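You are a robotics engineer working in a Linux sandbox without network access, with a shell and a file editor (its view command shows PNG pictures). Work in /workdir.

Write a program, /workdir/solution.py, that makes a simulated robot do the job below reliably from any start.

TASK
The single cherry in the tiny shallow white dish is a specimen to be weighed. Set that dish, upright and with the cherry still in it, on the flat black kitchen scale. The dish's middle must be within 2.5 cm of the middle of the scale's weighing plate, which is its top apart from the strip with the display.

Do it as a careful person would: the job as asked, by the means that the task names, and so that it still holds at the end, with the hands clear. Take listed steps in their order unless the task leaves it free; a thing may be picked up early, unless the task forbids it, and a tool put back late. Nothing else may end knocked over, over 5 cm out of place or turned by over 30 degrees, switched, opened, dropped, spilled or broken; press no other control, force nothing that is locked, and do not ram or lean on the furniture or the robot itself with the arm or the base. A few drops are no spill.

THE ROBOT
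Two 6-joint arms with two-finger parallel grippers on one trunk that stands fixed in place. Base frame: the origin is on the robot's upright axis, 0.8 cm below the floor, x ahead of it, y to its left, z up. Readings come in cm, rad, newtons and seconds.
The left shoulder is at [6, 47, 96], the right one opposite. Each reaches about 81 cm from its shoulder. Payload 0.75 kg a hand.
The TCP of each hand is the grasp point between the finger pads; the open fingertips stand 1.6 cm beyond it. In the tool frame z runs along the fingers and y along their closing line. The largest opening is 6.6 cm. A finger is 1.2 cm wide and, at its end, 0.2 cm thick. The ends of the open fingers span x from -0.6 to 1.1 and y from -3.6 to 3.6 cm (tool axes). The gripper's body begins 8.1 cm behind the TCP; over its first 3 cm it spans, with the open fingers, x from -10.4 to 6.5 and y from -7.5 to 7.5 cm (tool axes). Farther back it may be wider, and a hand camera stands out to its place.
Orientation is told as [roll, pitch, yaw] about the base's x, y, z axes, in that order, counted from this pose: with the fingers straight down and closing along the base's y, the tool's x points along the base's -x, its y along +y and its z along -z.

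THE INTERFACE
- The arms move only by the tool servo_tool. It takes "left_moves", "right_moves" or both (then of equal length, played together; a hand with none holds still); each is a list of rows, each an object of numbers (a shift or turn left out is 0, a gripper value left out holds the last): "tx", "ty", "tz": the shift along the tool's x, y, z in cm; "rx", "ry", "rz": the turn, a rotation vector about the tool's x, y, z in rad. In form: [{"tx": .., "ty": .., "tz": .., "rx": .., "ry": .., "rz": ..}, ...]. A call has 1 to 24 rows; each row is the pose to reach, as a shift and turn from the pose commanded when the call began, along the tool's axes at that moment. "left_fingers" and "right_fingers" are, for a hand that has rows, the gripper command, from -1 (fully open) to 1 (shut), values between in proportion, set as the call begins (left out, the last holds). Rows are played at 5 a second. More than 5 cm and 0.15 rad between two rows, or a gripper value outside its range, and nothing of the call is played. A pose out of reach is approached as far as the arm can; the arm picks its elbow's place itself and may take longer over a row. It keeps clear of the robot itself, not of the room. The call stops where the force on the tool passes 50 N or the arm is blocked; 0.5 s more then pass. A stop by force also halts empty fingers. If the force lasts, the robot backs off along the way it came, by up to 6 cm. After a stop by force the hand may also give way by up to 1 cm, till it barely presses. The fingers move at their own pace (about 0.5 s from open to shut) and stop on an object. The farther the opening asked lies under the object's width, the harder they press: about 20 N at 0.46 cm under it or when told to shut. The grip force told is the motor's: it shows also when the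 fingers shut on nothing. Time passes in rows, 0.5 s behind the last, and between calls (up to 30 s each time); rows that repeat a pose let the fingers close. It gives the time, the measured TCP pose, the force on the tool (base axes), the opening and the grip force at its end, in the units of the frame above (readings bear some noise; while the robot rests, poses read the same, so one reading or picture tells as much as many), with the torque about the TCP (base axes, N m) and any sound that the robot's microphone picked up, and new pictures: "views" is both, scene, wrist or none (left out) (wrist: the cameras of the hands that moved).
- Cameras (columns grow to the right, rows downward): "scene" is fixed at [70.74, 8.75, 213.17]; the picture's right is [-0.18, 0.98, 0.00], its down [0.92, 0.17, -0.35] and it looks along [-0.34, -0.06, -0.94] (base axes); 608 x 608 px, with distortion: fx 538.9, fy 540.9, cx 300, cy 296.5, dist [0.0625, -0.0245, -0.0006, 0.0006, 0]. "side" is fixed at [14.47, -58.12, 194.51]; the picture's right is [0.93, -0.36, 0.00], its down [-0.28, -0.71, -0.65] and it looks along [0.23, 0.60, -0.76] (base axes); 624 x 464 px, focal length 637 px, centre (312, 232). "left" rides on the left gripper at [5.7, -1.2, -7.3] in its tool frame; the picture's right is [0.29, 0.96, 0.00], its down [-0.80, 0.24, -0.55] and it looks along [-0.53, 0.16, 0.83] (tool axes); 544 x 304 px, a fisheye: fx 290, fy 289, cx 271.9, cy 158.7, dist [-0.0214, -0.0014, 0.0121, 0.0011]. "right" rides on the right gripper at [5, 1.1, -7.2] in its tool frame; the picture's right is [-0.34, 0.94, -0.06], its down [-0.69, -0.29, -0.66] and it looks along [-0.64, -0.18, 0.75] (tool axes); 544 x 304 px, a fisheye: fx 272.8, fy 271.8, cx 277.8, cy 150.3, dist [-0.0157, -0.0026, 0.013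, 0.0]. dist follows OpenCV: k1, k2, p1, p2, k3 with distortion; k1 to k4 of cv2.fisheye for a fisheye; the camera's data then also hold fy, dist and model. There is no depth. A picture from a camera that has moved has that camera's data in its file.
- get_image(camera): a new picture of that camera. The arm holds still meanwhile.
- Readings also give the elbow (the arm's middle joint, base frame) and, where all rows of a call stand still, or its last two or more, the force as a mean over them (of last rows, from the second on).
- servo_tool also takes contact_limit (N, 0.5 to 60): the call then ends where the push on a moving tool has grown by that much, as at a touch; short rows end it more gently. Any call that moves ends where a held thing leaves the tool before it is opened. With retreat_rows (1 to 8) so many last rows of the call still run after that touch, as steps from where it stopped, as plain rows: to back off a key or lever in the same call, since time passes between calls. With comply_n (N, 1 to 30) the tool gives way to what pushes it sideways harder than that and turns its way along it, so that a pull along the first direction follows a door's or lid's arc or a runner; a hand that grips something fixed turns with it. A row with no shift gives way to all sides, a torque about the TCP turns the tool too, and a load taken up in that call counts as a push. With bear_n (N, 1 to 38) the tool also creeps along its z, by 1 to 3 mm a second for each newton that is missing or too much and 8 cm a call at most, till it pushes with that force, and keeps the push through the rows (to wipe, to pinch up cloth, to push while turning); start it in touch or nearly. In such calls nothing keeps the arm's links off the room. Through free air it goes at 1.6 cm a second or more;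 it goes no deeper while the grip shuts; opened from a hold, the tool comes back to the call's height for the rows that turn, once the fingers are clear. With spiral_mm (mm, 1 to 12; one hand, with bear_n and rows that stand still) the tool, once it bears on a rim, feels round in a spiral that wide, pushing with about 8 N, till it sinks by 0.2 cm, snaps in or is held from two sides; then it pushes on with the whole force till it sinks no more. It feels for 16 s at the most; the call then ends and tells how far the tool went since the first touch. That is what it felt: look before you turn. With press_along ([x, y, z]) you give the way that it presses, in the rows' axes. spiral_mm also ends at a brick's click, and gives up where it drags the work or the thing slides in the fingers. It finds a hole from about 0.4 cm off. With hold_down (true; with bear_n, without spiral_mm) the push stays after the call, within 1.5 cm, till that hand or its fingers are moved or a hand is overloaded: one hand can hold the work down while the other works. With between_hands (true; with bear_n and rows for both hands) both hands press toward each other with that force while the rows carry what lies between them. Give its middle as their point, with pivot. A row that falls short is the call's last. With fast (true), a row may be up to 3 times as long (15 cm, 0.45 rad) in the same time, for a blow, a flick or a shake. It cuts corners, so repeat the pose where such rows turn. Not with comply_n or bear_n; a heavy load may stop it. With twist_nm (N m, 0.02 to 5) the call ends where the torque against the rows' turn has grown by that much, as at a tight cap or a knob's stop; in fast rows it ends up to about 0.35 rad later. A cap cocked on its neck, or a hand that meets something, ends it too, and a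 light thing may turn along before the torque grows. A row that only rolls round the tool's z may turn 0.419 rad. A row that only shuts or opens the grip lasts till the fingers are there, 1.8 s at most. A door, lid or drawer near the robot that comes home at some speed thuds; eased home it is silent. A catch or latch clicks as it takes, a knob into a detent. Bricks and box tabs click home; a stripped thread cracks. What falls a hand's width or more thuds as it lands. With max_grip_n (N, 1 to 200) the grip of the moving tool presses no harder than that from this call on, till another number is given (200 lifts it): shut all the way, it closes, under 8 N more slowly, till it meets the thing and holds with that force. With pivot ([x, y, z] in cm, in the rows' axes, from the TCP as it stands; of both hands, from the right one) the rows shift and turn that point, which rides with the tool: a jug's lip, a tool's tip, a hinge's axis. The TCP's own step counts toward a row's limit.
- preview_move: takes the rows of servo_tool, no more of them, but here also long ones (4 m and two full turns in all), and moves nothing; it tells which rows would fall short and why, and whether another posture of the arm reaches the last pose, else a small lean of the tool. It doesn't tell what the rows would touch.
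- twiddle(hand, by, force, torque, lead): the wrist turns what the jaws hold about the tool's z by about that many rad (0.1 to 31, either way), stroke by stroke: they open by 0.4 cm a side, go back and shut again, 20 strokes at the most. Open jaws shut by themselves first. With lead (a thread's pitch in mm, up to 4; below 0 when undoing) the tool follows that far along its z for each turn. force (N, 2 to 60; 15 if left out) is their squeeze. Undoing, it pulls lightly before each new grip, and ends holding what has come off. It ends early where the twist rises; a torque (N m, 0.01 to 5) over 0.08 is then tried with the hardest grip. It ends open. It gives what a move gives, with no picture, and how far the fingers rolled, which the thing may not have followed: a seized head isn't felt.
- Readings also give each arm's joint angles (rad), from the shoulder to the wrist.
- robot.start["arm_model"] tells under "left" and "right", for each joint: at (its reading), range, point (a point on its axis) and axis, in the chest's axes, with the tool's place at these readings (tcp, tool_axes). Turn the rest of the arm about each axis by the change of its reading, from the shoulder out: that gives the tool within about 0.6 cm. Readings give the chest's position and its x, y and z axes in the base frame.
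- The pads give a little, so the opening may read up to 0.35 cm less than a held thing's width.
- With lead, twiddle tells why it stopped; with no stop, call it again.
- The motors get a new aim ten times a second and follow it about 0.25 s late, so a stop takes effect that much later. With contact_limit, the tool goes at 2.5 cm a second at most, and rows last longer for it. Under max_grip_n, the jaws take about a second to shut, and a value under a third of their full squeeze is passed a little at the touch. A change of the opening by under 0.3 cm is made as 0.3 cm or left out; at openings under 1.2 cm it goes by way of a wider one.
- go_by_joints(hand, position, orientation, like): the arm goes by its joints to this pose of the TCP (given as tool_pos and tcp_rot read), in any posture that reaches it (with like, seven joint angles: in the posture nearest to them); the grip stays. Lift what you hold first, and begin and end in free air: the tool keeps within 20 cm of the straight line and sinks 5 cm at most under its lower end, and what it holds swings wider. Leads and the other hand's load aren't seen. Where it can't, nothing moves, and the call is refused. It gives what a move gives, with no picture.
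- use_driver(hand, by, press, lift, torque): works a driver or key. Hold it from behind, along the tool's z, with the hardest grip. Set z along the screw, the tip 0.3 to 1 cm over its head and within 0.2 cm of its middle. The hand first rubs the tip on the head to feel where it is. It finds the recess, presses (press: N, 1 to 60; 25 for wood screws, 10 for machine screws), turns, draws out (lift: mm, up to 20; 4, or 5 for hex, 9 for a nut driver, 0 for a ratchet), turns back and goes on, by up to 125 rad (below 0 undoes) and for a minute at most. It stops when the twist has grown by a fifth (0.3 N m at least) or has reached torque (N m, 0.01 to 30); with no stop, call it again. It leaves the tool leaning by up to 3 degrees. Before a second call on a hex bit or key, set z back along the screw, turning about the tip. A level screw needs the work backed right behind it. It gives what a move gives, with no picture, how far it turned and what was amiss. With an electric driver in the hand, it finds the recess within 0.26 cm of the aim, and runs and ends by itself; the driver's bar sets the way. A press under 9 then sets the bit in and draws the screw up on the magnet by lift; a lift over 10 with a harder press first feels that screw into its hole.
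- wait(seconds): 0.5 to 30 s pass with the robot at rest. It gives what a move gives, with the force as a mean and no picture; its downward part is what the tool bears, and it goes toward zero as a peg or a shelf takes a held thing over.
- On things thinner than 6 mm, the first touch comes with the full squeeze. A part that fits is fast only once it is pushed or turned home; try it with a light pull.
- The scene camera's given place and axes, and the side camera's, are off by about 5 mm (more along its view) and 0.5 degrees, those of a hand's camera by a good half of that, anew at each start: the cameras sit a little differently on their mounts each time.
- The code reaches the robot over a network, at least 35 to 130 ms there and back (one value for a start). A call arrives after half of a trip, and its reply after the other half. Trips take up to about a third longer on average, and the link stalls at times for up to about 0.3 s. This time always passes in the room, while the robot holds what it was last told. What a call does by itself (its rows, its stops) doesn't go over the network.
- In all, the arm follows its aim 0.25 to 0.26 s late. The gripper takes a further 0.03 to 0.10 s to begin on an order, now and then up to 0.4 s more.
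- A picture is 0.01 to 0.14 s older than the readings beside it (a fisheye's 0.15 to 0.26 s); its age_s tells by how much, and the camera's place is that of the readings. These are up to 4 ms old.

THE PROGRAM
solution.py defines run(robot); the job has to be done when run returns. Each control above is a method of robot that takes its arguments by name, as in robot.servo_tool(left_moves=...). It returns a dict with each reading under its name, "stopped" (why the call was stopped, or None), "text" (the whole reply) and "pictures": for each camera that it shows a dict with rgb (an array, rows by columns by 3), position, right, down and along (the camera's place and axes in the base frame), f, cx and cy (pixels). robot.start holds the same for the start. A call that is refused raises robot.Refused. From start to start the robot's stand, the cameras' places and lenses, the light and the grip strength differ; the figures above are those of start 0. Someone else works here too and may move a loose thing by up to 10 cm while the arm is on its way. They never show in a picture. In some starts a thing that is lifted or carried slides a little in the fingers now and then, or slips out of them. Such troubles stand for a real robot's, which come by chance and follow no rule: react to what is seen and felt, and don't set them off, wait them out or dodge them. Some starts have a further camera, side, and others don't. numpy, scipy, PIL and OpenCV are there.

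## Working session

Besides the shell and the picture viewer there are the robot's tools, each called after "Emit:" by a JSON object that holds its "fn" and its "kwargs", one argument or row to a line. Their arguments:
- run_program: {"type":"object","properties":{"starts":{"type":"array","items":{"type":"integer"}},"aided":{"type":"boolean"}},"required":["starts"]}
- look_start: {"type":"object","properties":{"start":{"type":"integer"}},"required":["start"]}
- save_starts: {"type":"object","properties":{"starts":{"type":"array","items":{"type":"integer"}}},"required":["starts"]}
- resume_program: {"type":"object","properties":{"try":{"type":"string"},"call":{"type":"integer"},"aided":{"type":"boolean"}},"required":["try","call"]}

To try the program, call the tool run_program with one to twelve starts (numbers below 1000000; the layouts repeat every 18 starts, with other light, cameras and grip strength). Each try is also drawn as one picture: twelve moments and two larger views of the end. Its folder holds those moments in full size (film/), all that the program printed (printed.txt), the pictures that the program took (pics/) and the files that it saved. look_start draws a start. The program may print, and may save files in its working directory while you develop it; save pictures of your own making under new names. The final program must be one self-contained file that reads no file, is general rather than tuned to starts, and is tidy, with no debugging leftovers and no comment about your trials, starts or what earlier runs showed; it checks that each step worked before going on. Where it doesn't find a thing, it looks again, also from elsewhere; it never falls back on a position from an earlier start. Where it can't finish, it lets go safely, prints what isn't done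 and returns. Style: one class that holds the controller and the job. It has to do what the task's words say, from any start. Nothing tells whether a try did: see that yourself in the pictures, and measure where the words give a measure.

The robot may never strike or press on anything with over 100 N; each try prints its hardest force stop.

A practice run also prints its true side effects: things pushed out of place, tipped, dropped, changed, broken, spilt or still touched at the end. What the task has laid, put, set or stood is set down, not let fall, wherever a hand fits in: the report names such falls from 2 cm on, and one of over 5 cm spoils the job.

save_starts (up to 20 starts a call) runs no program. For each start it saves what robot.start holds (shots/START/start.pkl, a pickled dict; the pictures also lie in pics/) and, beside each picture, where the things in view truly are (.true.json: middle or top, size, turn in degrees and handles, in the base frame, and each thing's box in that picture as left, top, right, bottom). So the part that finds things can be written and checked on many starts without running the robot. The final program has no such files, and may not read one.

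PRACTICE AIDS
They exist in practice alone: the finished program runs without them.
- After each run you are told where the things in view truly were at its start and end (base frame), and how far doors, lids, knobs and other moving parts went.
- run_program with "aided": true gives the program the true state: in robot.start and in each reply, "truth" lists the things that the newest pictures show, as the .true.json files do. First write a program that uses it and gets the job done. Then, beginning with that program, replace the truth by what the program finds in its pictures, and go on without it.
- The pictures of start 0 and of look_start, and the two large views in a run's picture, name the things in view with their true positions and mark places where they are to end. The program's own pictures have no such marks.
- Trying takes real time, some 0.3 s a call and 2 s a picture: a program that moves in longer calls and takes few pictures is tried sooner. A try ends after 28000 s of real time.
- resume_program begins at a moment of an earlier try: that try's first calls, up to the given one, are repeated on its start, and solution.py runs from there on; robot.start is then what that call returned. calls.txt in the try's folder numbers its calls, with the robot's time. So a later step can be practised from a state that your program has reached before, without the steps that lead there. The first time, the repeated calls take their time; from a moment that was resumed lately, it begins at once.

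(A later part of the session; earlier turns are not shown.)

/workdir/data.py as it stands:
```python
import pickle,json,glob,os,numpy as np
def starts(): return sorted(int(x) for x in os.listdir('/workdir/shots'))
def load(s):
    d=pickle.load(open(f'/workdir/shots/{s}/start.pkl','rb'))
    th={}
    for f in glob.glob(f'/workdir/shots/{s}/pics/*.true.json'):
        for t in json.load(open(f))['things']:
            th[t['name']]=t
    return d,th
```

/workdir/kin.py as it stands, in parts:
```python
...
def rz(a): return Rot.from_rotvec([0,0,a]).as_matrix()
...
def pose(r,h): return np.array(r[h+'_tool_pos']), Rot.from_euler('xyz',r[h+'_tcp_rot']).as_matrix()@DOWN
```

```bash
cd /workdir; cat runs/*_start7/printed.txt | tr -s ' '
```

```text
1.4 dc [ 0. 51.5 -189.2 0. 137.7 0. ] dm [ -0.8 44.7 -183.5 -0. 138.8 -0.8] off [ 0.8 6.8 -5.7 0. -1.1 0.8] [-0.2 -0. 0. ] [-9.7, -0.1, -13.5] None
5.4 dc [-602.1 863.1 -795.9 -0. -776.3 -2.1] dm [-600.7 891.9 -837.7 6.3 -742.2 0.6] off [ -0.6 -22. 36.2 -6.4 -35.1 -1.8] [ 0.1 0.1 -0.3] [-22.8, 15.5, -13.6] None
6.4 dc [0. 0. 0. 0. 0. 0.] dm [ 0.6 -1. 2.4 -0.4 -11.4 0.5] off [ -1.2 -21. 33.7 -5.9 -23.7 -2.3] [ 0.2 0.1 -0.2] [-2.9, 2.2, 1.1] None
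7.4 dc [0. 0. 0. 0. 0. 0.] dm [0. 0. 0. 0. 0. 0.] off [ -1.2 -21. 33.7 -5.9 -23.7 -2.3] [ 0.2 0.1 -0.2] [-3.0, 2.9, 1.3] None
8.6 dc [ 0. -46.7 151.9 0. -105.2 -0. ] dm [ -0.9 -16.4 162.9 -1.2 -113.5 -0.8] off [ -0.3 -51.3 22.8 -4.8 -15.4 -1.6] [ 0.6 -0.3 -2.5] [27.9, -18.6, 12.0] None
9.8 dc [ 0. -27.1 114.4 0. -87.3 -0. ] dm [ -0.7 -31. 122.8 0.7 -91.9 -1.3] off [ 0.4 -47.5 14.4 -5.5 -10.9 -0.2] [ 0.5 -0.3 -2.5] [26.0, -16.8, 9.0] None
10.9 dc [ 0. 5.5 -26.3 -0. 20.8 0. ] dm [-0.2 -0.5 -7. -0.8 12.5 -1.3] off [ 0.7 -41.5 -4.9 -4.7 -2.6 1.1] [ 0.4 -0.2 -2.8] [-1.6, 1.2, -8.0] None
12.2 dc [ 0. 6.3 -27.7 0. 21.4 -0. ] dm [ -0.4 1.3 -29.4 0.2 23. -0.3] off [ 1.1 -36.5 -3.2 -4.9 -4.3 1.4] [ 0.3 -0.2 -2.5] [-4.8, 4.4, -9.3] None
13.3 dc [ 0. 7.2 -29.3 -0. 22.1 0. ] dm [ -0.1 -1.9 -27.6 -0. 18.5 0. ] off [ 1.1 -27.5 -4.9 -4.9 -0.7 1.4] [ 0.3 -0.2 -1.9] [-10.2, 6.1, -10.8] None
14.5 dc [ 0. 8.1 -31.2 -0. 23. 0. ] dm [ -0.2 0.7 -30.5 1.2 22.8 -0.5] off [ 1.3 -20. -5.5 -6.1 -0.4 1.9] [ 0.2 -0.1 -1.5] [-12.2, 9.0, -11.0] None
15.7 dc [ 0. 9.3 -33.3 0. 24.1 -0. ] dm [ 0.3 -0.1 -32.6 -1.4 23.7 0.9] off [ 1. -10.6 -6.3 -4.7 -0.1 1. ] [ 0.1 -0.1 -0.9] [-17.5, 13.2, -13.1] None
16.9 dc [ 0. 10.7 -36. -0. 25.3 0. ] dm [ -0.6 3.7 -39.4 1.4 29.7 -0.8] off [ 1.6 -3.6 -2.9 -6.1 -4.5 1.8] [-0. 0. -0.4] [-23.2, 16.1, -13.5] None
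18.1 dc [ 0. 26.8 -82.6 0. 55.8 -0. ] dm [ 0.7 21.7 -74.1 -1.6 50.4 1.3] off [ 0.9 1.5 -11.4 -4.5 0.9 0.5] [-0. 0.1 -0.4] [-23.5, 16.8, -15.6] None
19.3 dc [ 0. 38.9 -106.6 0. 67.7 -0. ] dm [ -0.3 42.2 -112.5 1.4 70.3 -1.8] off [ 1.2 -1.8 -5.5 -5.9 -1.8 2.3] [ 0. 0. -0.3] [-23.8, 17.5, -15.9] None
20.5 dc [0. 0. 0. 0. 0. 0.] dm [0. 0. 0. 0. 0. 0.] off [ 1.2 -1.8 -5.5 -5.9 -1.8 2.3] [ 0. 0. -0.3] [-23.2, 16.8, -15.5] None
21.7 dc [ 0. -21.6 57.5 -0. -35.9 -0. ] dm [ -0.3 -1. 31.9 0.2 -24. -0.4] off [ 1.4 -22.4 20.1 -6.1 -13.7 2.7] [ 0.2 -0.1 -0.8] [12.4, -7.6, 11.0] None
22.9 dc [ 0. -17.3 49.1 -0. -31.7 0. ] dm [ 0.5 -6.7 63.6 -1.5 -39.9 2.1] off [ 1. -33. 5.6 -4.6 -5.6 0.6] [ 0.4 -0.3 -1.9] [23.1, -15.8, 13.6] None
24.1 dc [ 0. -14.5 43.4 0. -28.9 -0. ] dm [ -0.2 -1.4 35.3 0.2 -22.9 -0.3] off [ 1.2 -46.1 13.7 -4.8 -11.6 0.9] [ 0.5 -0.4 -2.5] [28.0, -19.8, 12.8] None
25.3 dc [ 0. -12.3 39.2 -0. -26.9 0. ] dm [ -0.2 -17.7 51.6 0.2 -33.9 -0.4] off [ 1.4 -40.7 1.3 -5. -4.6 1.3] [ 0.5 -0.3 -2.5] [28.3, -18.9, 13.4] None
26.5 dc [ 0. -10.7 36. 0. -25.3 -0. ] dm [ 0.4 -5.6 25.4 -0.2 -19.8 0.3] off [ 1. -45.8 11.9 -4.7 -10.1 1. ] [ 0.5 -0.3 -2.5] [27.4, -17.7, 12.4] None
27.7 dc [ 0. -9.3 33.3 -0. -24.1 0. ] dm [ -0.4 -12. 35.6 0.3 -25.6 -0.6] off [ 1.4 -43.1 9.7 -5. -8.6 1.5] [ 0.5 -0.3 -2.4] [21.3, -14.6, 7.4] None
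28.9 dc [ 0. -15.3 60.5 0. -45.2 -0. ] dm [ -0.1 -15.9 63.9 0.2 -46. -0.3] off [ 1.5 -42.5 6.3 -5.2 -7.8 1.9] [ 0.4 -0.3 -2.5] [26.1, -17.5, 9.7] None
30.1 dc [0. 0. 0. 0. 0. 0.] dm [0. 0. 0. 0. 0. 0.] off [ 1.5 -42.5 6.3 -5.2 -7.8 1.9] [ 0.4 -0.3 -2.5] [26.7, -17.0, 10.1] None
31.1 dc [10. 0. 0. 10. 10. 10.] dm [ 9.2 -1.4 3.8 1.1 7.4 14.1] off [ 2.3 -41. 2.4 3.6 -5.2 -2.2] [ 0.3 -0.5 -2.5] [11.6, -8.7, 1.7] None
32.1 dc [10. 0. 0. 10. 10. 10.] dm [ 6.4 0.7 -1.5 20.1 11.2 2.5] off [ 5.9 -41.8 4. -6.4 -6.5 5.3] [ 0.3 -0.5 -2.5] [1.5, -0.6, -4.7] None
33.1 dc [10. 0. 0. 10. 10. 10.] dm [11.4 -3.1 7.4 14. 6.5 12. ] off [ 4.5 -38.7 -3.4 -10.4 -2.9 3.3] [ 0.3 -0.3 -2.6] [6.1, -4.2, -3.1] None
34.1 dc [10. 0. 0. 10. 10. 10.] dm [10.6 1.8 -3.6 -1.9 14.7 16.2] off [ 3.9 -40.5 0.2 1.6 -7.7 -3. ] [ 0.2 -0.4 -2.6] [0.7, -0.8, -6.5] None
35.0 dc [10. 0. 0. 10. 10. 10.] dm [ 8.4 -1.5 0.4 16.7 2.9 0.5] off [ 5.5 -39. -0.2 -5.1 -0.6 6.5] [ 0.3 -0.5 -2.4] [15.9, -10.8, 3.8] None
36.0 dc [-10. 0. 0. -10. -10. -10.] dm [-4.5 1.9 -3.6 -7. 1.4 -0.9] off [ 0. -40.9 3.4 -8.1 -11.9 -2.5] [ 0.4 -0.1 -2.5] [3.1, -1.0, -4.2] None
37.0 dc [-10. 0. 0. -10. -10. -10.] dm [-10.8 -0.6 -0.3 -8.6 -6.5 -13.4] off [ 0.9 -40.3 3.7 -9.4 -15.4 0.9] [ 0.3 -0.1 -2.5] [-2.9, 3.5, -7.2] None
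38.0 dc [-10. 0. 0. -10. -10. -10.] dm [ -9. -1.1 2.4 -13.7 -14.5 -3.3] off [ -0.2 -39.1 1.3 -5.7 -10.9 -5.8] [ 0.4 -0.1 -2.5] [8.7, -5.1, 0.1] None
39.0 dc [-10. 0. 0. -10. -10. -10.] dm [-12.5 -0.4 0.7 -1.3 -10.4 -18.8] off [ 2.4 -38.7 0.6 -14.4 -10.5 3. ] [ 0.4 -0.1 -2.5] [9.5, -5.6, 0.9] None
40.0 dc [-10. 0. 0. -10. -10. -10.] dm [ -8.7 -1.3 -1.3 -14.4 -13. -7.4] off [ 1.1 -37.4 1.9 -10. -7.5 0.4] [ 0.4 -0.1 -2.3] [22.5, -14.0, 8.0] None
```

```bash
cd /workdir; cat > cam.py <<'E'
import numpy as np, cv2
def project(pic, points):
    local = (points - pic["position"]) @ np.array([pic["right"], pic["down"], pic["along"]]).T
    x, y, z = np.moveaxis(local, -1, 0)
    k = pic.get("dist")
    if pic.get("model") == "fisheye":
        r = np.hypot(x, y) + 1e-9
        t = np.arctan2(r, z)
        gain = t * np.polyval([*k[::-1], 1], t * t) / r
        x, y = x * gain, y * gain
    else:
        x, y = x / np.maximum(z, 1), y / np.maximum(z, 1)
        if k is not None:
            r2 = np.minimum(x * x + y * y, 1.5)
            gain = 1 + r2 * (k[0] + r2 * (k[1] + r2 * k[4]))
            x, y = (x * gain + 2 * k[2] * x * y + k[3] * (r2 + 2 * x * x),
                    y * gain + 2 * k[3] * x * y + k[2] * (r2 + 2 * y * y))
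    return np.stack([pic["cx"] + pic["f"] * x, pic["cy"] + pic.get("fy", pic["f"]) * y], -1)
E
python3 - <<'E'
from data import *; from cam import *; from kin import *
from PIL import Image
ims=[]
g=np.arange(-15,15,.05)
for s in (6,24,16,17,10,12):
    d,th=load(s); P=th['kitchen scale pan']; k=sum(P['size'])/29.4
    X,Y=np.meshgrid(g,-g); pts=np.stack([X,Y,0*X],-1)*k@rz(np.radians(P['yaw'])).T+P['top']
    uv=project(d['pictures']['scene'],pts).astype('f4')
    im=cv2.remap(d['pictures']['scene']['rgb'],uv,None,cv2.INTER_CUBIC)
    cv2.drawMarker(im,(300,300),(0,255,0))
    ims.append(im)
Image.fromarray(np.vstack([np.hstack(ims[:3]),np.hstack(ims[3:])])).save('pics/scale.png')
E
```

```text
(no output)
```

View /workdir/pics/scale.png

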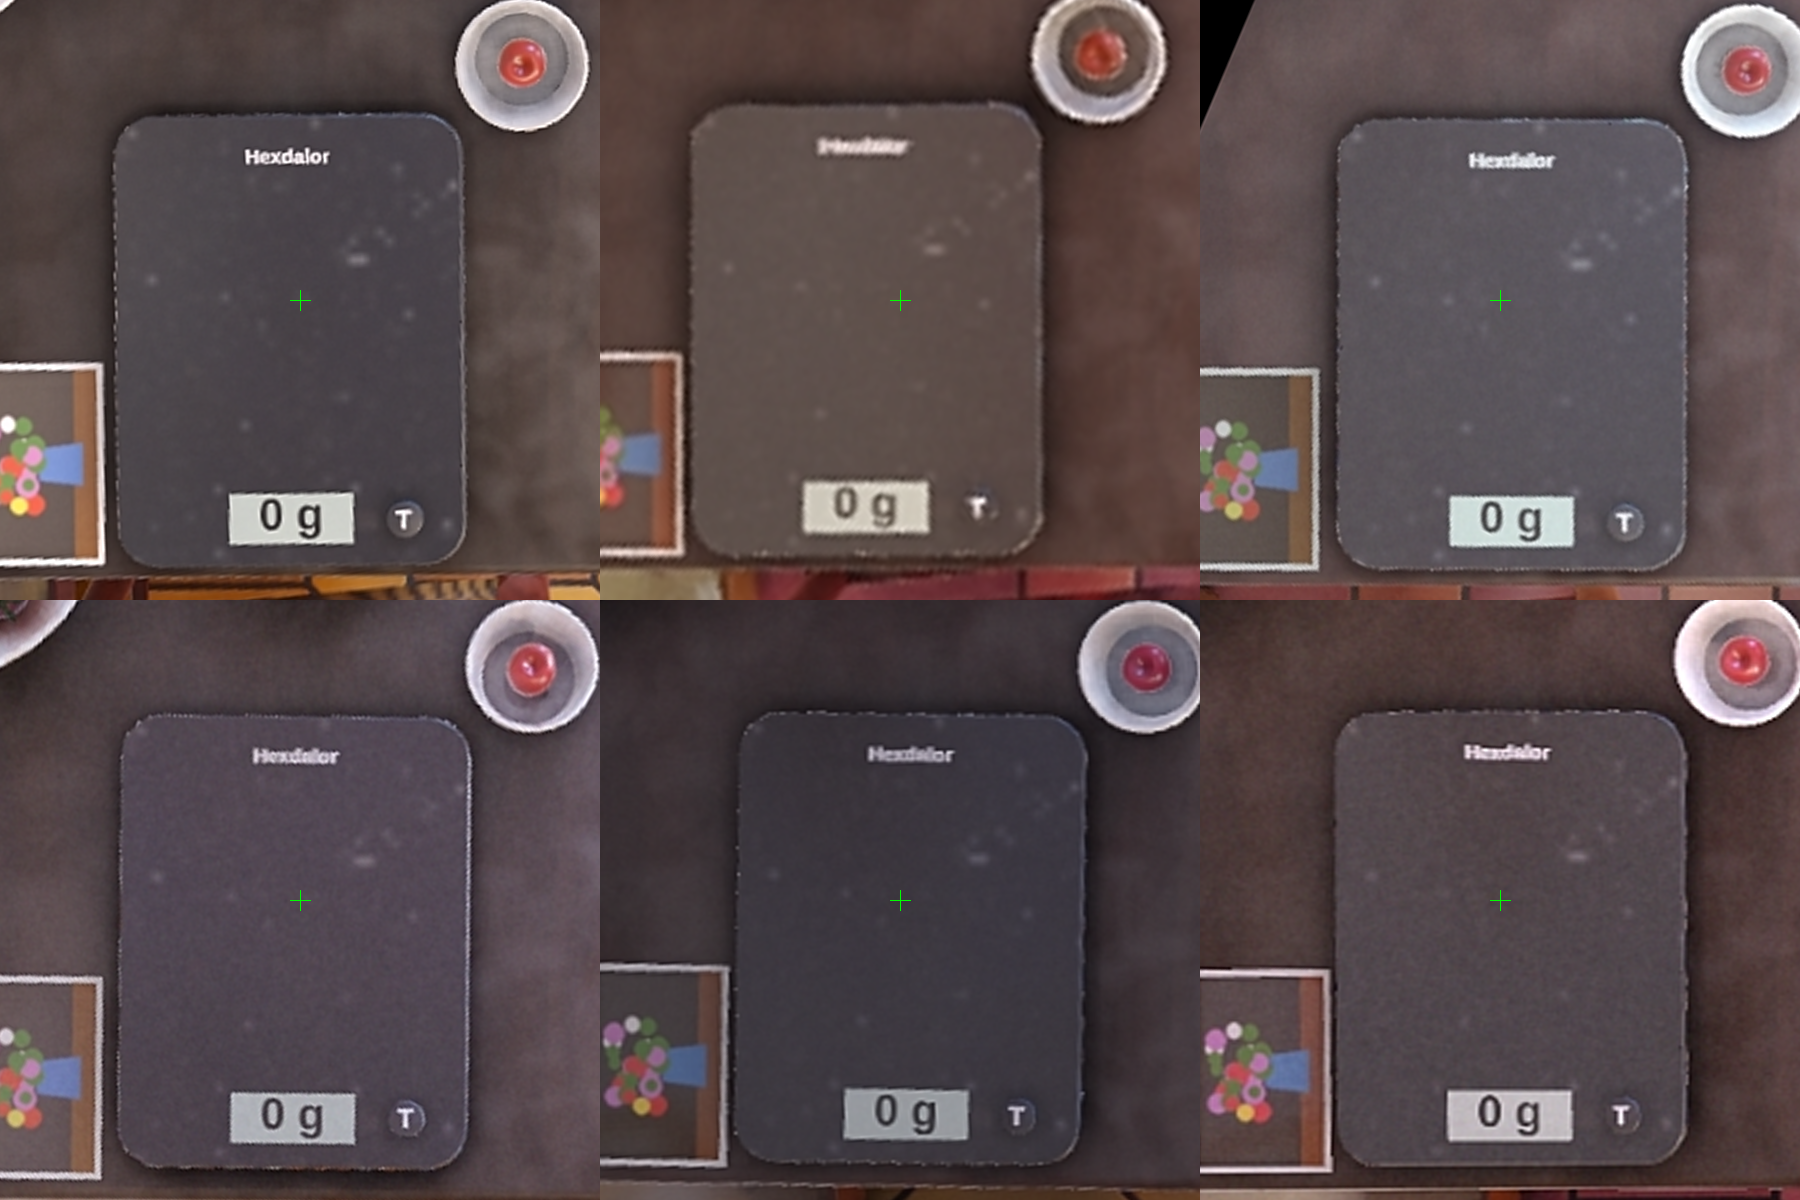

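```bash
cd /workdir; cat > vis.py <<'E'
import numpy as np, cv2
from scipy.optimize import least_squares, minimize
from scipy.spatial.transform import Rotation
from cam import project
UP=np.array([0,0,1.])
DISH_HEIGHT, DISH_FOOT = 0.725, 0.79
def unit(v): return v/np.linalg.norm(v,axis=-1,keepdims=True)
def turn(v): return Rotation.from_rotvec(v).as_matrix()
def circle(n):
    a=np.arange(n)*2*np.pi/n
    return np.stack([np.cos(a),np.sin(a),0*a],-1)
def sample(image,uv):
    uv=np.float32(uv)
    return cv2.remap(image,uv if uv.ndim==3 else uv[None],None,cv2.INTER_LINEAR,borderValue=(np.nan,)*4).reshape(uv.shape[:-1]+image.shape[2:])
def whiteness(pic,blur=.7):
    return np.log(cv2.GaussianBlur(np.float32(pic['rgb'][...,1:]).mean(2),(0,0),blur)+8)
def redness(pic):
    rgb=cv2.GaussianBlur(np.float32(pic['rgb']),(0,0),.8)+8
    return np.log(rgb[...,0]/rgb[...,1])
def plane_grid(centre,half,step):
    x,y=np.meshgrid(*(np.arange(-h,h+step/2,step) for h in half))
    return centre+np.stack([x,y,0*x],-1)
def at_height(pic,p,z):
    e=pic['position']; return e+(p-e)*(z-e[2])/(p[2]-e[2])
def find_rings(pic,grid,radii,count):
    step=grid[0,1,0]-grid[0,0,0]; uv=project(pic,grid)
    white=sample(whiteness(pic,step*3),uv); red=sample(redness(pic),uv)
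    def around(view,r):
        pad=int(r/step)+1; wide=np.pad(view,pad,constant_values=np.nan)
        return np.array([wide[j:j+view.shape[0],i:i+view.shape[1]] for i,j,_ in np.rint(pad+circle(12)*r/step).astype(int)])
    best=np.zeros(white.shape); size=best.copy()
    for r in radii:
        c=around(white,.87*r)-np.fmin(around(white,1.2*r),around(white,1.65*r)+.15)
        c=np.sort(np.nan_to_num(c),0)[1:6].mean(0)
        k=max(int(.4*r/step),1)
        core=cv2.dilate(cv2.blur(np.nan_to_num(red),(k,k)),np.ones((2*k-1,2*k-1)))-np.nan_to_num(around(red,.87*r)).mean(0)
        c=np.minimum(c,.8+.2*c)*(.5+np.clip(core,0,.5))
        size[c>best]=r; best=np.maximum(best,c)
    out=[]
    for _ in range(count):
        i=np.unravel_index(best.argmax(),best.shape)
        out.append((best[i],grid[i],size[i])); best[np.linalg.norm(grid-grid[i],axis=-1)<1.5*size[i]]=0
    return out
def box(x,y,cx,cy,hx,hy,soft):
    return np.clip((hx-abs(x-cx))/soft+.5,0,1)*np.clip((hy-abs(y-cy))/soft+.5,0,1)
def scale_pattern(x,y,soft):
    return (box(x,y,0,-10.7,3.1,1.28,soft)-.3*box(x,y,0,-10.7,1.6,.8,soft)+.8*box(x,y,0,7.35,2.15,.35,soft)+.5*box(x,y,5.65,-10.65,.35,.4,soft))
def find_scale(pic,centre,half):
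    step=.6; grid=plane_grid(centre,half,step); uv=project(pic,grid)
    px=pic['f']/np.linalg.norm(centre-pic['position'])
    view=np.nan_to_num(sample(whiteness(pic,.3*px),uv),nan=4.)
    view=view-cv2.medianBlur(np.uint8(view*45),15)/np.float32(45)
    local=plane_grid(np.zeros(3),(15.6,15.6),step); cand=[]
    for size in (.8,.9,1.,1.1):
        for yaw in np.radians(np.arange(0,360,5)):
            x,y,_=np.moveaxis(local@turn(UP*yaw)/size,-1,0)
            m=np.float32((abs(x)<7.5)&(y>-12.6)&(y<8.8)); t=np.float32(scale_pattern(x,y,.9))*m
            t=(t-t.sum()/m.sum())*m; t/=np.linalg.norm(t)
            f=lambda a,b: cv2.filter2D(a,-1,b)
            s=f(view,t)/np.sqrt(np.maximum(f(view*view,m)-f(view,m)**2/m.sum(),0)+.002*m.sum())
            i=np.unravel_index(s.argmax(),s.shape); cand.append((s[i],grid[i],yaw,size))
    cand.sort(key=lambda c:-c[0])
    keep=[]
    for c in cand:
        if all(np.linalg.norm(c[1]-k[1])>5 for k in keep): keep.append(c)
    return [(c[0],)+refine_scale(pic,*c[1:]) for c in keep[:3]]
def refine_scale(pic,centre,yaw,size):
    px=pic['f']/np.linalg.norm(centre-pic['position']); white=whiteness(pic,.2*px)
    parts=[plane_grid(np.array([0,-10.3,0]),(7,2.2),.2).reshape(-1,3),plane_grid(np.array([0,7,0]),(4.5,1.8),.2).reshape(-1,3)]
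    pats=[scale_pattern(p[:,0],p[:,1],.7) for p in parts]
    def match(v):
        out=[]
        for p,t in zip(parts,pats):
            w=np.nan_to_num(sample(white,project(pic,centre+[v[0],v[1],0]+(size+v[3]/10)*p@turn(UP*(yaw+v[2]/10)).T)),nan=4.)
            out.append(np.mean((w-w.mean())*(t-t.mean()))/(t.std()*(w.std()+.005)))
        return out
    v=minimize(lambda v:-sum(match(v)),np.zeros(4),method='Nelder-Mead',options=dict(initial_simplex=np.vstack([np.zeros(4),.5*np.eye(4)]),xatol=.01,fatol=1e-4)).x
    return match(v),centre+[v[0],v[1],0],yaw+v[2]/10,size+v[3]/10
E
cat > t1.py <<'E'
from data import *; from vis import *; import time
np.set_printoptions(precision=2,suppress=True,linewidth=200)
for s in starts():
    d,th=load(s); D=th['salt dish']; P=th['kitchen scale pan']; line=f'{s}'
    for cam in('scene','side'):
        pic=d['pictures'][cam]; t=time.time()
        r=find_rings(pic,plane_grid(np.array([50,15,104.]),(40,85),.3),np.arange(2.5,3.9,.25),3)
        rim=np.r_[D['centre'][:2],D['foot_top_z'][1]]
        e=np.linalg.norm(at_height(pic,r[0][1],rim[2])-rim)
        c=find_scale(pic,at_height(pic,rim,104),(42,42)); c.sort(key=lambda c:-sum(c[1]))
        p=at_height(pic,c[0][2],P['top'][2]); k=c[0][4]*(pic['position'][2]-P['top'][2])/(pic['position'][2]-104)/(sum(P['size'])/29.4)
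        line+=f' | D {r[0][0]:.2f} {r[1][0]:.2f} e{e:.1f} S {c[0][0]:.2f} {np.array(c[0][1])} {sum(c[1][1]):.2f} e{np.linalg.norm(p-P["top"]):.1f} k{k:.3f}'
    print(line)
print(time.time()-t)
E
python3 t1.py
```

```text
0 | D 0.94 0.44 e1.1 S 0.81 [0.89 0.96] 0.89 e1.0 k1.009 | D 1.07 0.36 e0.7 S 0.87 [0.96 0.97] 0.78 e0.4 k0.995
1 | D 1.03 0.26 e0.2 S 0.91 [0.96 0.97] 1.02 e0.5 k0.998 | D 0.99 0.39 e0.6 S 0.77 [0.74 0.26] 0.87 e3.5 k0.789
2 | D 0.83 0.49 e1.7 S 0.95 [0.96 0.97] 1.19 e1.7 k0.996 | D 0.74 0.69 e0.5 S 0.91 [0.95 0.96] 1.54 e0.3 k1.015
3 | D 1.06 0.53 e0.3 S 0.92 [0.97 0.97] 1.14 e0.2 k0.998 | D 1.03 0.38 e0.4 S 0.87 [0.93 0.95] 0.82 e0.3 k1.004
4 | D 1.03 0.40 e0.5 S 0.90 [0.97 0.95] 1.06 e0.5 k0.996 | D 1.06 0.50 e0.5 S 0.83 [0.88 0.95] 0.83 e0.1 k0.999
5 | D 1.04 0.29 e0.9 S 0.84 [0.96 0.96] 1.13 e1.0 k1.001 | D 1.01 0.52 e1.0 S 0.77 [0.75 0.46] 1.03 e26.9 k0.694
6 | D 0.90 0.50 e0.4 S 0.88 [0.96 0.96] 1.01 e0.6 k1.001 | D 1.05 0.53 e1.2 S 0.83 [0.94 0.94] 0.98 e0.9 k0.987
7 | D 1.04 0.52 e1.0 S 0.82 [0.96 0.9 ] 1.00 e0.5 k1.001 | D 1.00 0.53 e0.2 S 0.81 [0.93 0.9 ] 0.84 e0.3 k1.002
8 | D 0.88 0.39 e0.6 S 0.91 [0.96 0.95] 1.17 e0.8 k1.000 | D 1.02 0.52 e0.4 S 0.90 [0.94 0.95] 0.89 e0.5 k1.009
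9 | D 1.05 0.39 e2.2 S 0.74 [0.78 0.94] 0.99 e2.0 k0.990 | D 0.97 0.46 e0.8 S 0.71 [0.68 0.5 ] 1.13 e20.9 k1.051
10 | D 1.02 0.34 e0.8 S 0.90 [0.96 0.95] 0.71 e0.4 k0.995 | D 0.83 0.43 e1.0 S 0.91 [0.96 0.95] 0.97 e0.6 k1.004
11 | D 1.01 0.34 e1.2 S 0.91 [0.96 0.96] 0.83 e1.2 k1.003 | D 0.75 0.27 e0.9 S 0.89 [0.94 0.96] 1.22 e0.5 k0.998
12 | D 1.04 0.45 e0.5 S 0.85 [0.97 0.96] 0.76 e0.4 k1.004 | D 1.04 0.76 e0.7 S 0.87 [0.94 0.95] 1.23 e0.5 k0.998
13 | D 1.05 0.48 e1.3 S 0.91 [0.97 0.96] 1.03 e1.6 k1.002 | D 0.98 0.36 e0.1 S 0.92 [0.96 0.95] 0.65 e0.4 k1.000
14 | D 0.95 0.42 e0.9 S 0.93 [0.96 0.96] 1.13 e0.9 k1.002 | D 1.01 0.58 e0.9 S 0.91 [0.91 0.94] 1.04 e0.7 k0.996
15 | D 0.83 0.33 e0.8 S 0.91 [0.96 0.96] 0.97 e0.7 k1.001 | D 1.02 0.55 e0.5 S 0.89 [0.96 0.95] 1.21 e1.0 k1.014
16 | D 0.86 0.39 e0.7 S 0.92 [0.96 0.96] 0.62 e0.7 k0.997 | D 1.01 0.55 e1.1 S 0.92 [0.95 0.96] 0.89 e0.7 k0.997
17 | D 0.86 0.48 e0.5 S 0.91 [0.95 0.96] 0.79 e0.4 k1.001 | D 0.85 0.50 e0.3 S 0.82 [0.95 0.96] 1.01 e0.5 k0.999
18 | D 0.83 0.40 e0.7 S 0.91 [0.96 0.96] 0.91 e0.8 k1.002 | D 0.47 0.42 e0.9 S 0.93 [0.95 0.95] 1.51 e0.4 k0.996
19 | D 1.03 0.26 e1.2 S 0.91 [0.96 0.95] 0.99 e1.4 k1.013 | D 1.03 0.36 e0.0 S 0.94 [0.96 0.97] 1.13 e0.1 k1.003
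20 | D 0.87 0.48 e1.1 S 0.90 [0.95 0.95] 0.80 e1.1 k1.004 | D 1.05 0.59 e0.5 S 0.86 [0.92 0.96] 1.11 e0.5 k1.005
21 | D 1.03 0.24 e0.6 S 0.93 [0.96 0.97] 0.82 e0.4 k1.000 | D 0.92 0.43 e0.9 S 0.93 [0.94 0.96] 0.91 e0.8 k0.999
22 | D 1.04 0.39 e0.2 S 0.92 [0.96 0.95] 1.12 e0.3 k0.994 | D 1.09 0.48 e0.1 S 0.87 [0.94 0.96] 0.97 e0.8 k1.005
23 | D 1.06 0.35 e0.4 S 0.85 [0.95 0.95] 0.96 e0.6 k0.998 | D 0.89 0.36 e0.6 S 0.82 [0.94 0.97] 1.12 e0.8 k0.998
24 | D 1.00 0.27 e1.4 S 0.88 [0.96 0.96] 0.78 e1.8 k0.999 | D 1.02 0.49 e0.4 S 0.84 [0.95 0.95] 0.94 e0.7 k0.998
25 | D 0.81 0.45 e0.3 S 0.84 [0.96 0.95] 0.75 e0.6 k1.000 | D 1.00 0.66 e1.4 S 0.85 [0.94 0.86] 1.03 e0.9 k0.993
26 | D 0.87 0.36 e0.8 S 0.95 [0.96 0.97] 0.89 e0.8 k1.002 | D 0.87 0.41 e0.8 S 0.89 [0.96 0.96] 0.93 e0.6 k1.005
27 | D 1.03 0.34 e1.6 S 0.89 [0.96 0.96] 1.08 e1.5 k0.998 | D 1.06 0.47 e1.1 S 0.85 [0.94 0.93] 0.99 e0.9 k0.995
28 | D 1.01 0.37 e0.9 S 0.89 [0.96 0.96] 0.68 e1.0 k0.996 | D 0.71 0.65 e1.0 S 0.88 [0.89 0.96] 1.02 e1.1 k1.008
29 | D 1.00 0.69 e0.6 S 0.93 [0.96 0.96] 1.06 e0.8 k1.004 | D 0.91 0.61 e0.6 S 0.88 [0.94 0.96] 1.02 e0.5 k1.009
30 | D 0.97 0.39 e1.2 S 0.85 [0.95 0.95] 0.86 e1.0 k1.012 | D 1.07 0.55 e0.8 S 0.85 [0.95 0.95] 1.27 e0.4 k1.006
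31 | D 0.82 0.41 e0.9 S 0.89 [0.96 0.89] 1.04 e1.4 k1.005 | D 0.79 0.38 e0.7 S 0.90 [0.96 0.96] 1.46 e0.2 k1.000
32 | D 0.87 0.32 e1.4 S 0.90 [0.96 0.96] 1.11 e1.3 k0.999 | D 1.03 0.38 e0.8 S 0.89 [0.95 0.96] 0.96 e0.4 k0.993
33 | D 1.05 0.44 e1.0 S 0.91 [0.97 0.92] 1.08 e1.2 k1.001 | D 0.78 0.49 e0.8 S 0.92 [0.96 0.96] 1.06 e0.5 k0.997
34 | D 0.92 0.33 e0.9 S 0.94 [0.96 0.96] 0.92 e0.7 k1.002 | D 1.06 0.53 e0.2 S 0.86 [0.96 0.96] 1.04 e0.5 k1.004
35 | D 0.86 0.51 e0.8 S 0.92 [0.96 0.95] 0.68 e0.6 k1.000 | D 0.72 0.46 e0.8 S 0.86 [0.86 0.97] 0.93 e0.3 k1.004
36 | D 1.00 0.43 e0.6 S 0.91 [0.95 0.95] 0.69 e0.3 k0.996 | D 0.51 0.43 e36.7 S 0.75 [0.9  0.95] 0.68 e0.4 k1.001
37 | D 1.01 0.74 e1.5 S 0.88 [0.96 0.96] 0.76 e2.0 k1.012 | D 1.02 0.32 e0.7 S 0.85 [0.95 0.97] 1.06 e0.8 k1.009
38 | D 0.87 0.60 e0.8 S 0.92 [0.97 0.97] 1.20 e0.8 k0.997 | D 0.55 0.41 e0.6 S 0.91 [0.95 0.94] 1.51 e0.7 k1.001
39 | D 1.04 0.26 e0.7 S 0.92 [0.96 0.96] 1.06 e0.9 k0.999 | D 0.82 0.37 e0.6 S 0.92 [0.95 0.97] 1.07 e0.6 k1.007
40 | D 0.92 0.33 e0.7 S 0.90 [0.96 0.96] 0.64 e0.7 k0.999 | D 1.04 0.51 e0.9 S 0.86 [0.88 0.95] 0.72 e0.6 k1.004
41 | D 0.98 0.36 e1.9 S 0.76 [0.73 0.27] 0.99 e4.0 k0.708 | D 1.05 0.40 e0.6 S 0.82 [0.95 0.96] 1.14 e0.2 k1.009
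42 | D 1.01 0.55 e1.2 S 0.89 [0.96 0.97] 0.86 e1.1 k0.994 | D 1.04 0.53 e0.3 S 0.89 [0.96 0.96] 0.88 e0.2 k1.002
43 | D 0.96 0.39 e0.7 S 0.85 [0.96 0.95] 0.77 e0.7 k0.993 | D 1.08 0.51 e0.9 S 0.81 [0.94 0.11] 0.95 e0.9 k0.973
44 | D 1.00 0.45 e1.1 S 0.94 [0.96 0.97] 1.09 e1.3 k1.006 | D 1.07 0.42 e1.2 S 0.94 [0.96 0.96] 1.02 e0.8 k0.998
45 | D 1.01 0.36 e0.6 S 0.89 [0.95 0.94] 0.97 e0.4 k0.993 | D 1.03 0.46 e1.2 S 0.87 [0.93 0.92] 1.30 e2.4 k1.021
46 | D 0.83 0.52 e0.1 S 0.92 [0.96 0.89] 1.16 e0.5 k1.000 | D 0.81 0.34 e0.5 S 0.94 [0.96 0.96] 0.91 e0.2 k1.003
47 | D 1.03 0.31 e0.6 S 0.91 [0.96 0.96] 0.94 e0.8 k1.004 | D 1.06 0.52 e0.3 S 0.85 [0.91 0.96] 0.78 e0.3 k1.000
48 | D 1.01 0.40 e0.3 S 0.87 [0.96 0.92] 0.96 e0.2 k1.000 | D 0.79 0.38 e0.3 S 0.79 [0.91 0.97] 0.88 e0.5 k1.010
49 | D 1.04 0.43 e1.0 S 0.92 [0.96 0.96] 1.08 e1.0 k1.002 | D 0.95 0.55 e0.7 S 0.92 [0.96 0.97] 1.56 e0.4 k0.998
50 | D 0.83 0.53 e1.1 S 0.91 [0.96 0.96] 1.10 e0.9 k1.008 | D 1.04 0.40 e1.0 S 0.88 [0.94 0.95] 0.99 e1.1 k1.005
51 | D 0.95 0.35 e0.7 S 0.91 [0.96 0.96] 0.77 e0.4 k1.007 | D 0.76 0.54 e1.2 S 0.78 [0.83 0.96] 1.03 e0.9 k0.993
52 | D 0.86 0.30 e0.7 S 0.94 [0.97 0.96] 1.13 e0.8 k1.007 | D 0.84 0.43 e1.4 S 0.93 [0.96 0.96] 1.52 e1.2 k0.999
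53 | D 0.81 0.40 e0.9 S 0.92 [0.96 0.97] 1.19 e0.8 k0.996 | D 1.03 0.46 e1.1 S 0.89 [0.94 0.91] 0.80 e1.0 k0.993
1.2127761840820312
```

```bash
cd /workdir; cat > vis2.py <<'E'
from vis import *
import vis
def upright(axis):
    c=np.cross(UP,axis); return turn(c/np.sinc(np.arccos(np.clip(axis[2],-1,1))/np.pi))
def fit_free(pic,rim,radius,reach,mask=None,free=True):
    white=whiteness(pic); u=circle(60); v=np.r_[np.zeros(5),.72,.79]
    def curves(v,du=0):
        R=turn([v[3],v[4],0]); w=u@turn(UP*du).T
        return np.vstack([rim+v[:3]+radius*w@R.T, rim+v[:3]+radius*(v[6]*w-v[5]*UP)@R.T])
    for rng in reach:
        P=curves(v); n=(u*.96-.28*UP); vis_=np.r_[np.ones(60,bool),(unit(pic['position']-P[60:])*n).sum(1)>.05]
        uv=project(pic,P); t=unit(project(pic,curves(v,.01))-uv); nn=np.c_[-t[:,1],t[:,0]]
        if ((uv[:60]-uv[:60].mean(0))*nn[:60]).sum()<0: nn=-nn
        s=np.arange(-rng,rng+.1,.25); q=uv[:,None]+s[:,None]*nn[:,None]
        g=np.nan_to_num(sample(white,q-nn[:,None])-sample(white,q+nn[:,None])); g=np.maximum(g,-.3*g)*np.exp(-.5*(s/rng)**2)
        i=g.argmax(1); w=np.clip(g.max(1)/.15,0,1)*vis_; tgt=uv+s[i,None]*nn
        f=lambda v: np.r_[w*((project(pic,curves(v))-tgt)*nn).sum(1),v[3:5]*10,(v[5:]-[.72,.79])*(10 if rng<4 and free else 1e3)]
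        r=least_squares(f,v,loss='cauchy',f_scale=max(rng/5,.5)); v=r.x
    return v,project(pic,curves(v))[vis_],np.median(abs(r.fun[:120][w>.5]))
E
python3 - <<'E'
from vis2 import *; import pickle
from PIL import Image
np.set_printoptions(precision=3,suppress=True,linewidth=200)
ims=[]
for run,h in(('004_start2','left'),('004_start0','right')):
  for t,r in pickle.load(open(f'runs/{run}/log.pkl','rb')):
    if t in('look4','down','down2','lift','carry','away'):
        D=[x for x in r['truth'] if x['name']=='salt dish'][0]; pic=r['pictures'][h]
        rim=np.array(D['centre'])+UP*1.2
        v,uv,res=fit_free(pic,rim,np.mean(D['size'][:2])/2,(24,16,12,8,5,3,3,2))
        print(run,t,v[:3],np.degrees(v[3:5]),v[5:],res)
        im=cv2.resize(pic['rgb'],None,fx=2,fy=2)
        for p in uv: cv2.circle(im,tuple(np.int32(p*2+1)),1,(0,255,0),-1)
        x=int(np.clip(uv[:,0].mean()*2-250,0,588)); ims.append(im[:300,x:x+500])
Image.fromarray(np.vstack([np.hstack(ims[i:i+3]) for i in range(0,len(ims),3)])).save('pics/sheet.png')
E
```

```text
004_start2 look4 [ 0.545 -1.771 -0.899] [12.53  12.132] [0.721 0.805] 0.3074611226782109
004_start2 down [ 1.137 -1.132 -0.857] [ 4.129 10.134] [0.788 0.795] 0.1906346702541975
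004_start2 down2 [-1.209  0.782 -0.007] [ 2.364 12.785] [0.811 0.746] 0.30962881297537725
004_start2 lift [-1.841  1.046  0.351] [ 1.317 13.735] [0.75  0.765] 0.3461574719412286
004_start2 carry [-2.063  1.239  0.611] [0.499 4.166] [0.699 0.742] 0.2855887954286887
004_start2 away [-0.325  0.482 -0.789] [0.179 2.65 ] [0.704 0.804] 0.21026688772150742
004_start0 look4 [ 0.517 -0.437 -0.594] [0.628 2.278] [0.72 0.79] 0.2327911260835956
004_start0 down [ 0.672 -0.534 -0.596] [0.555 1.918] [0.694 0.811] 0.21299412789904743
004_start0 down2 [-0.014 -1.528 -0.25 ] [-11.824   4.545] [0.692 0.784] 0.6361059141489344
004_start0 lift [ 0.489 -0.46  -0.46 ] [-1.404  2.929] [0.733 0.779] 0.228881442345058
004_start0 carry [-0.88  -1.088  0.399] [4.422 5.157] [0.73  0.757] 0.4835098657286282
004_start0 away [ 0.381 -0.296 -0.464] [0.69  1.784] [0.72 0.79] 0.05501629447925234
```

View /workdir/pics/sheet.png

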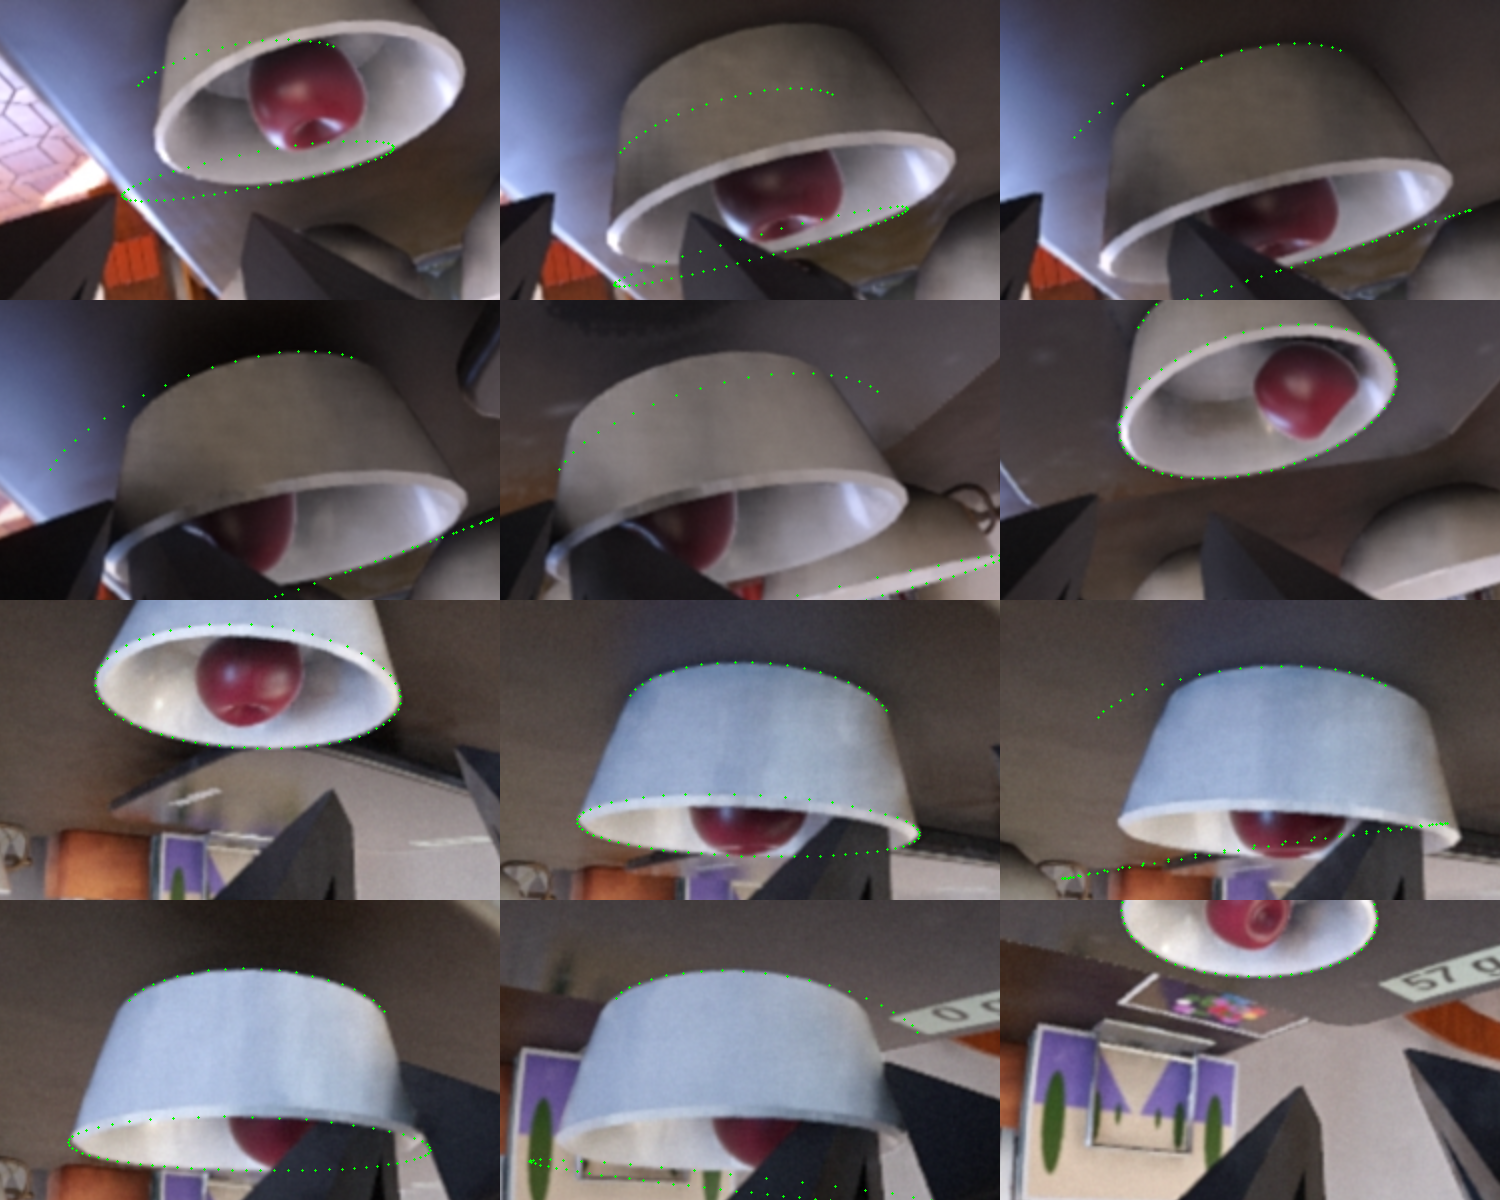

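```bash
cd /workdir; python3 - <<'E'
from data import *; from cam import *; from kin import *
from PIL import Image
import pickle
ims=[]
def crop(r,cam,h):
    pic=r['pictures'][cam]; p,R=pose(r,h)
    c=project(pic,p+R@[0,0,-7.]); k=pic['f']/np.linalg.norm(p-pic['position']); w=int(26*k)
    im=cv2.resize(cv2.getRectSubPix(pic['rgb'],(w,w),tuple(c)),(520,520),interpolation=cv2.INTER_CUBIC)
    im=np.uint8(255*(im/255)**.6)
    for q,col in (([0,0,1.6],(255,0,0)),([5.5,0,-7.3],(0,255,0)),([0,7.5,-8.1],(255,255,0)),([0,-7.5,-8.1],(255,255,0)),([-10.4,0,-9],(255,0,255))):
        u=(project(pic,p+R@np.array(q,float))-c)*520/w+260; cv2.circle(im,tuple(np.int32(u)),3,col,-1)
    ims.append(im)
crop(load(16)[0],'scene','left');crop(load(0)[0],'side','left');crop(load(4)[0],'scene','left')
for run,h in(('004_start2','left'),('004_start0','right')):
  for t,r in pickle.load(open(f'runs/{run}/log.pkl','rb')):
    if t in('down2','carry'): crop(r,'scene',h)
Image.fromarray(np.vstack([np.hstack(ims[:3]),np.hstack(ims[3:6])])).save('pics/sheet.png')
C=[]
for s in starts():
    d=load(s)[0]
    for h in('left','right'):
        p,R=pose(d,h); pic=d['pictures'][h]; C.append(np.r_[R.T@(pic['position']-p),R.T@pic['along'],R.T@pic['right']])
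C=np.array(C); print(C.min(0).round(2),C.max(0).round(2))
E
```

```text
[ 4.4  -1.85 -7.46 -0.65 -0.22  0.75 -0.35  0.94 -0.11] [ 5.86  1.94 -6.84 -0.51  0.22  0.85  0.33  0.99  0.1 ]
```

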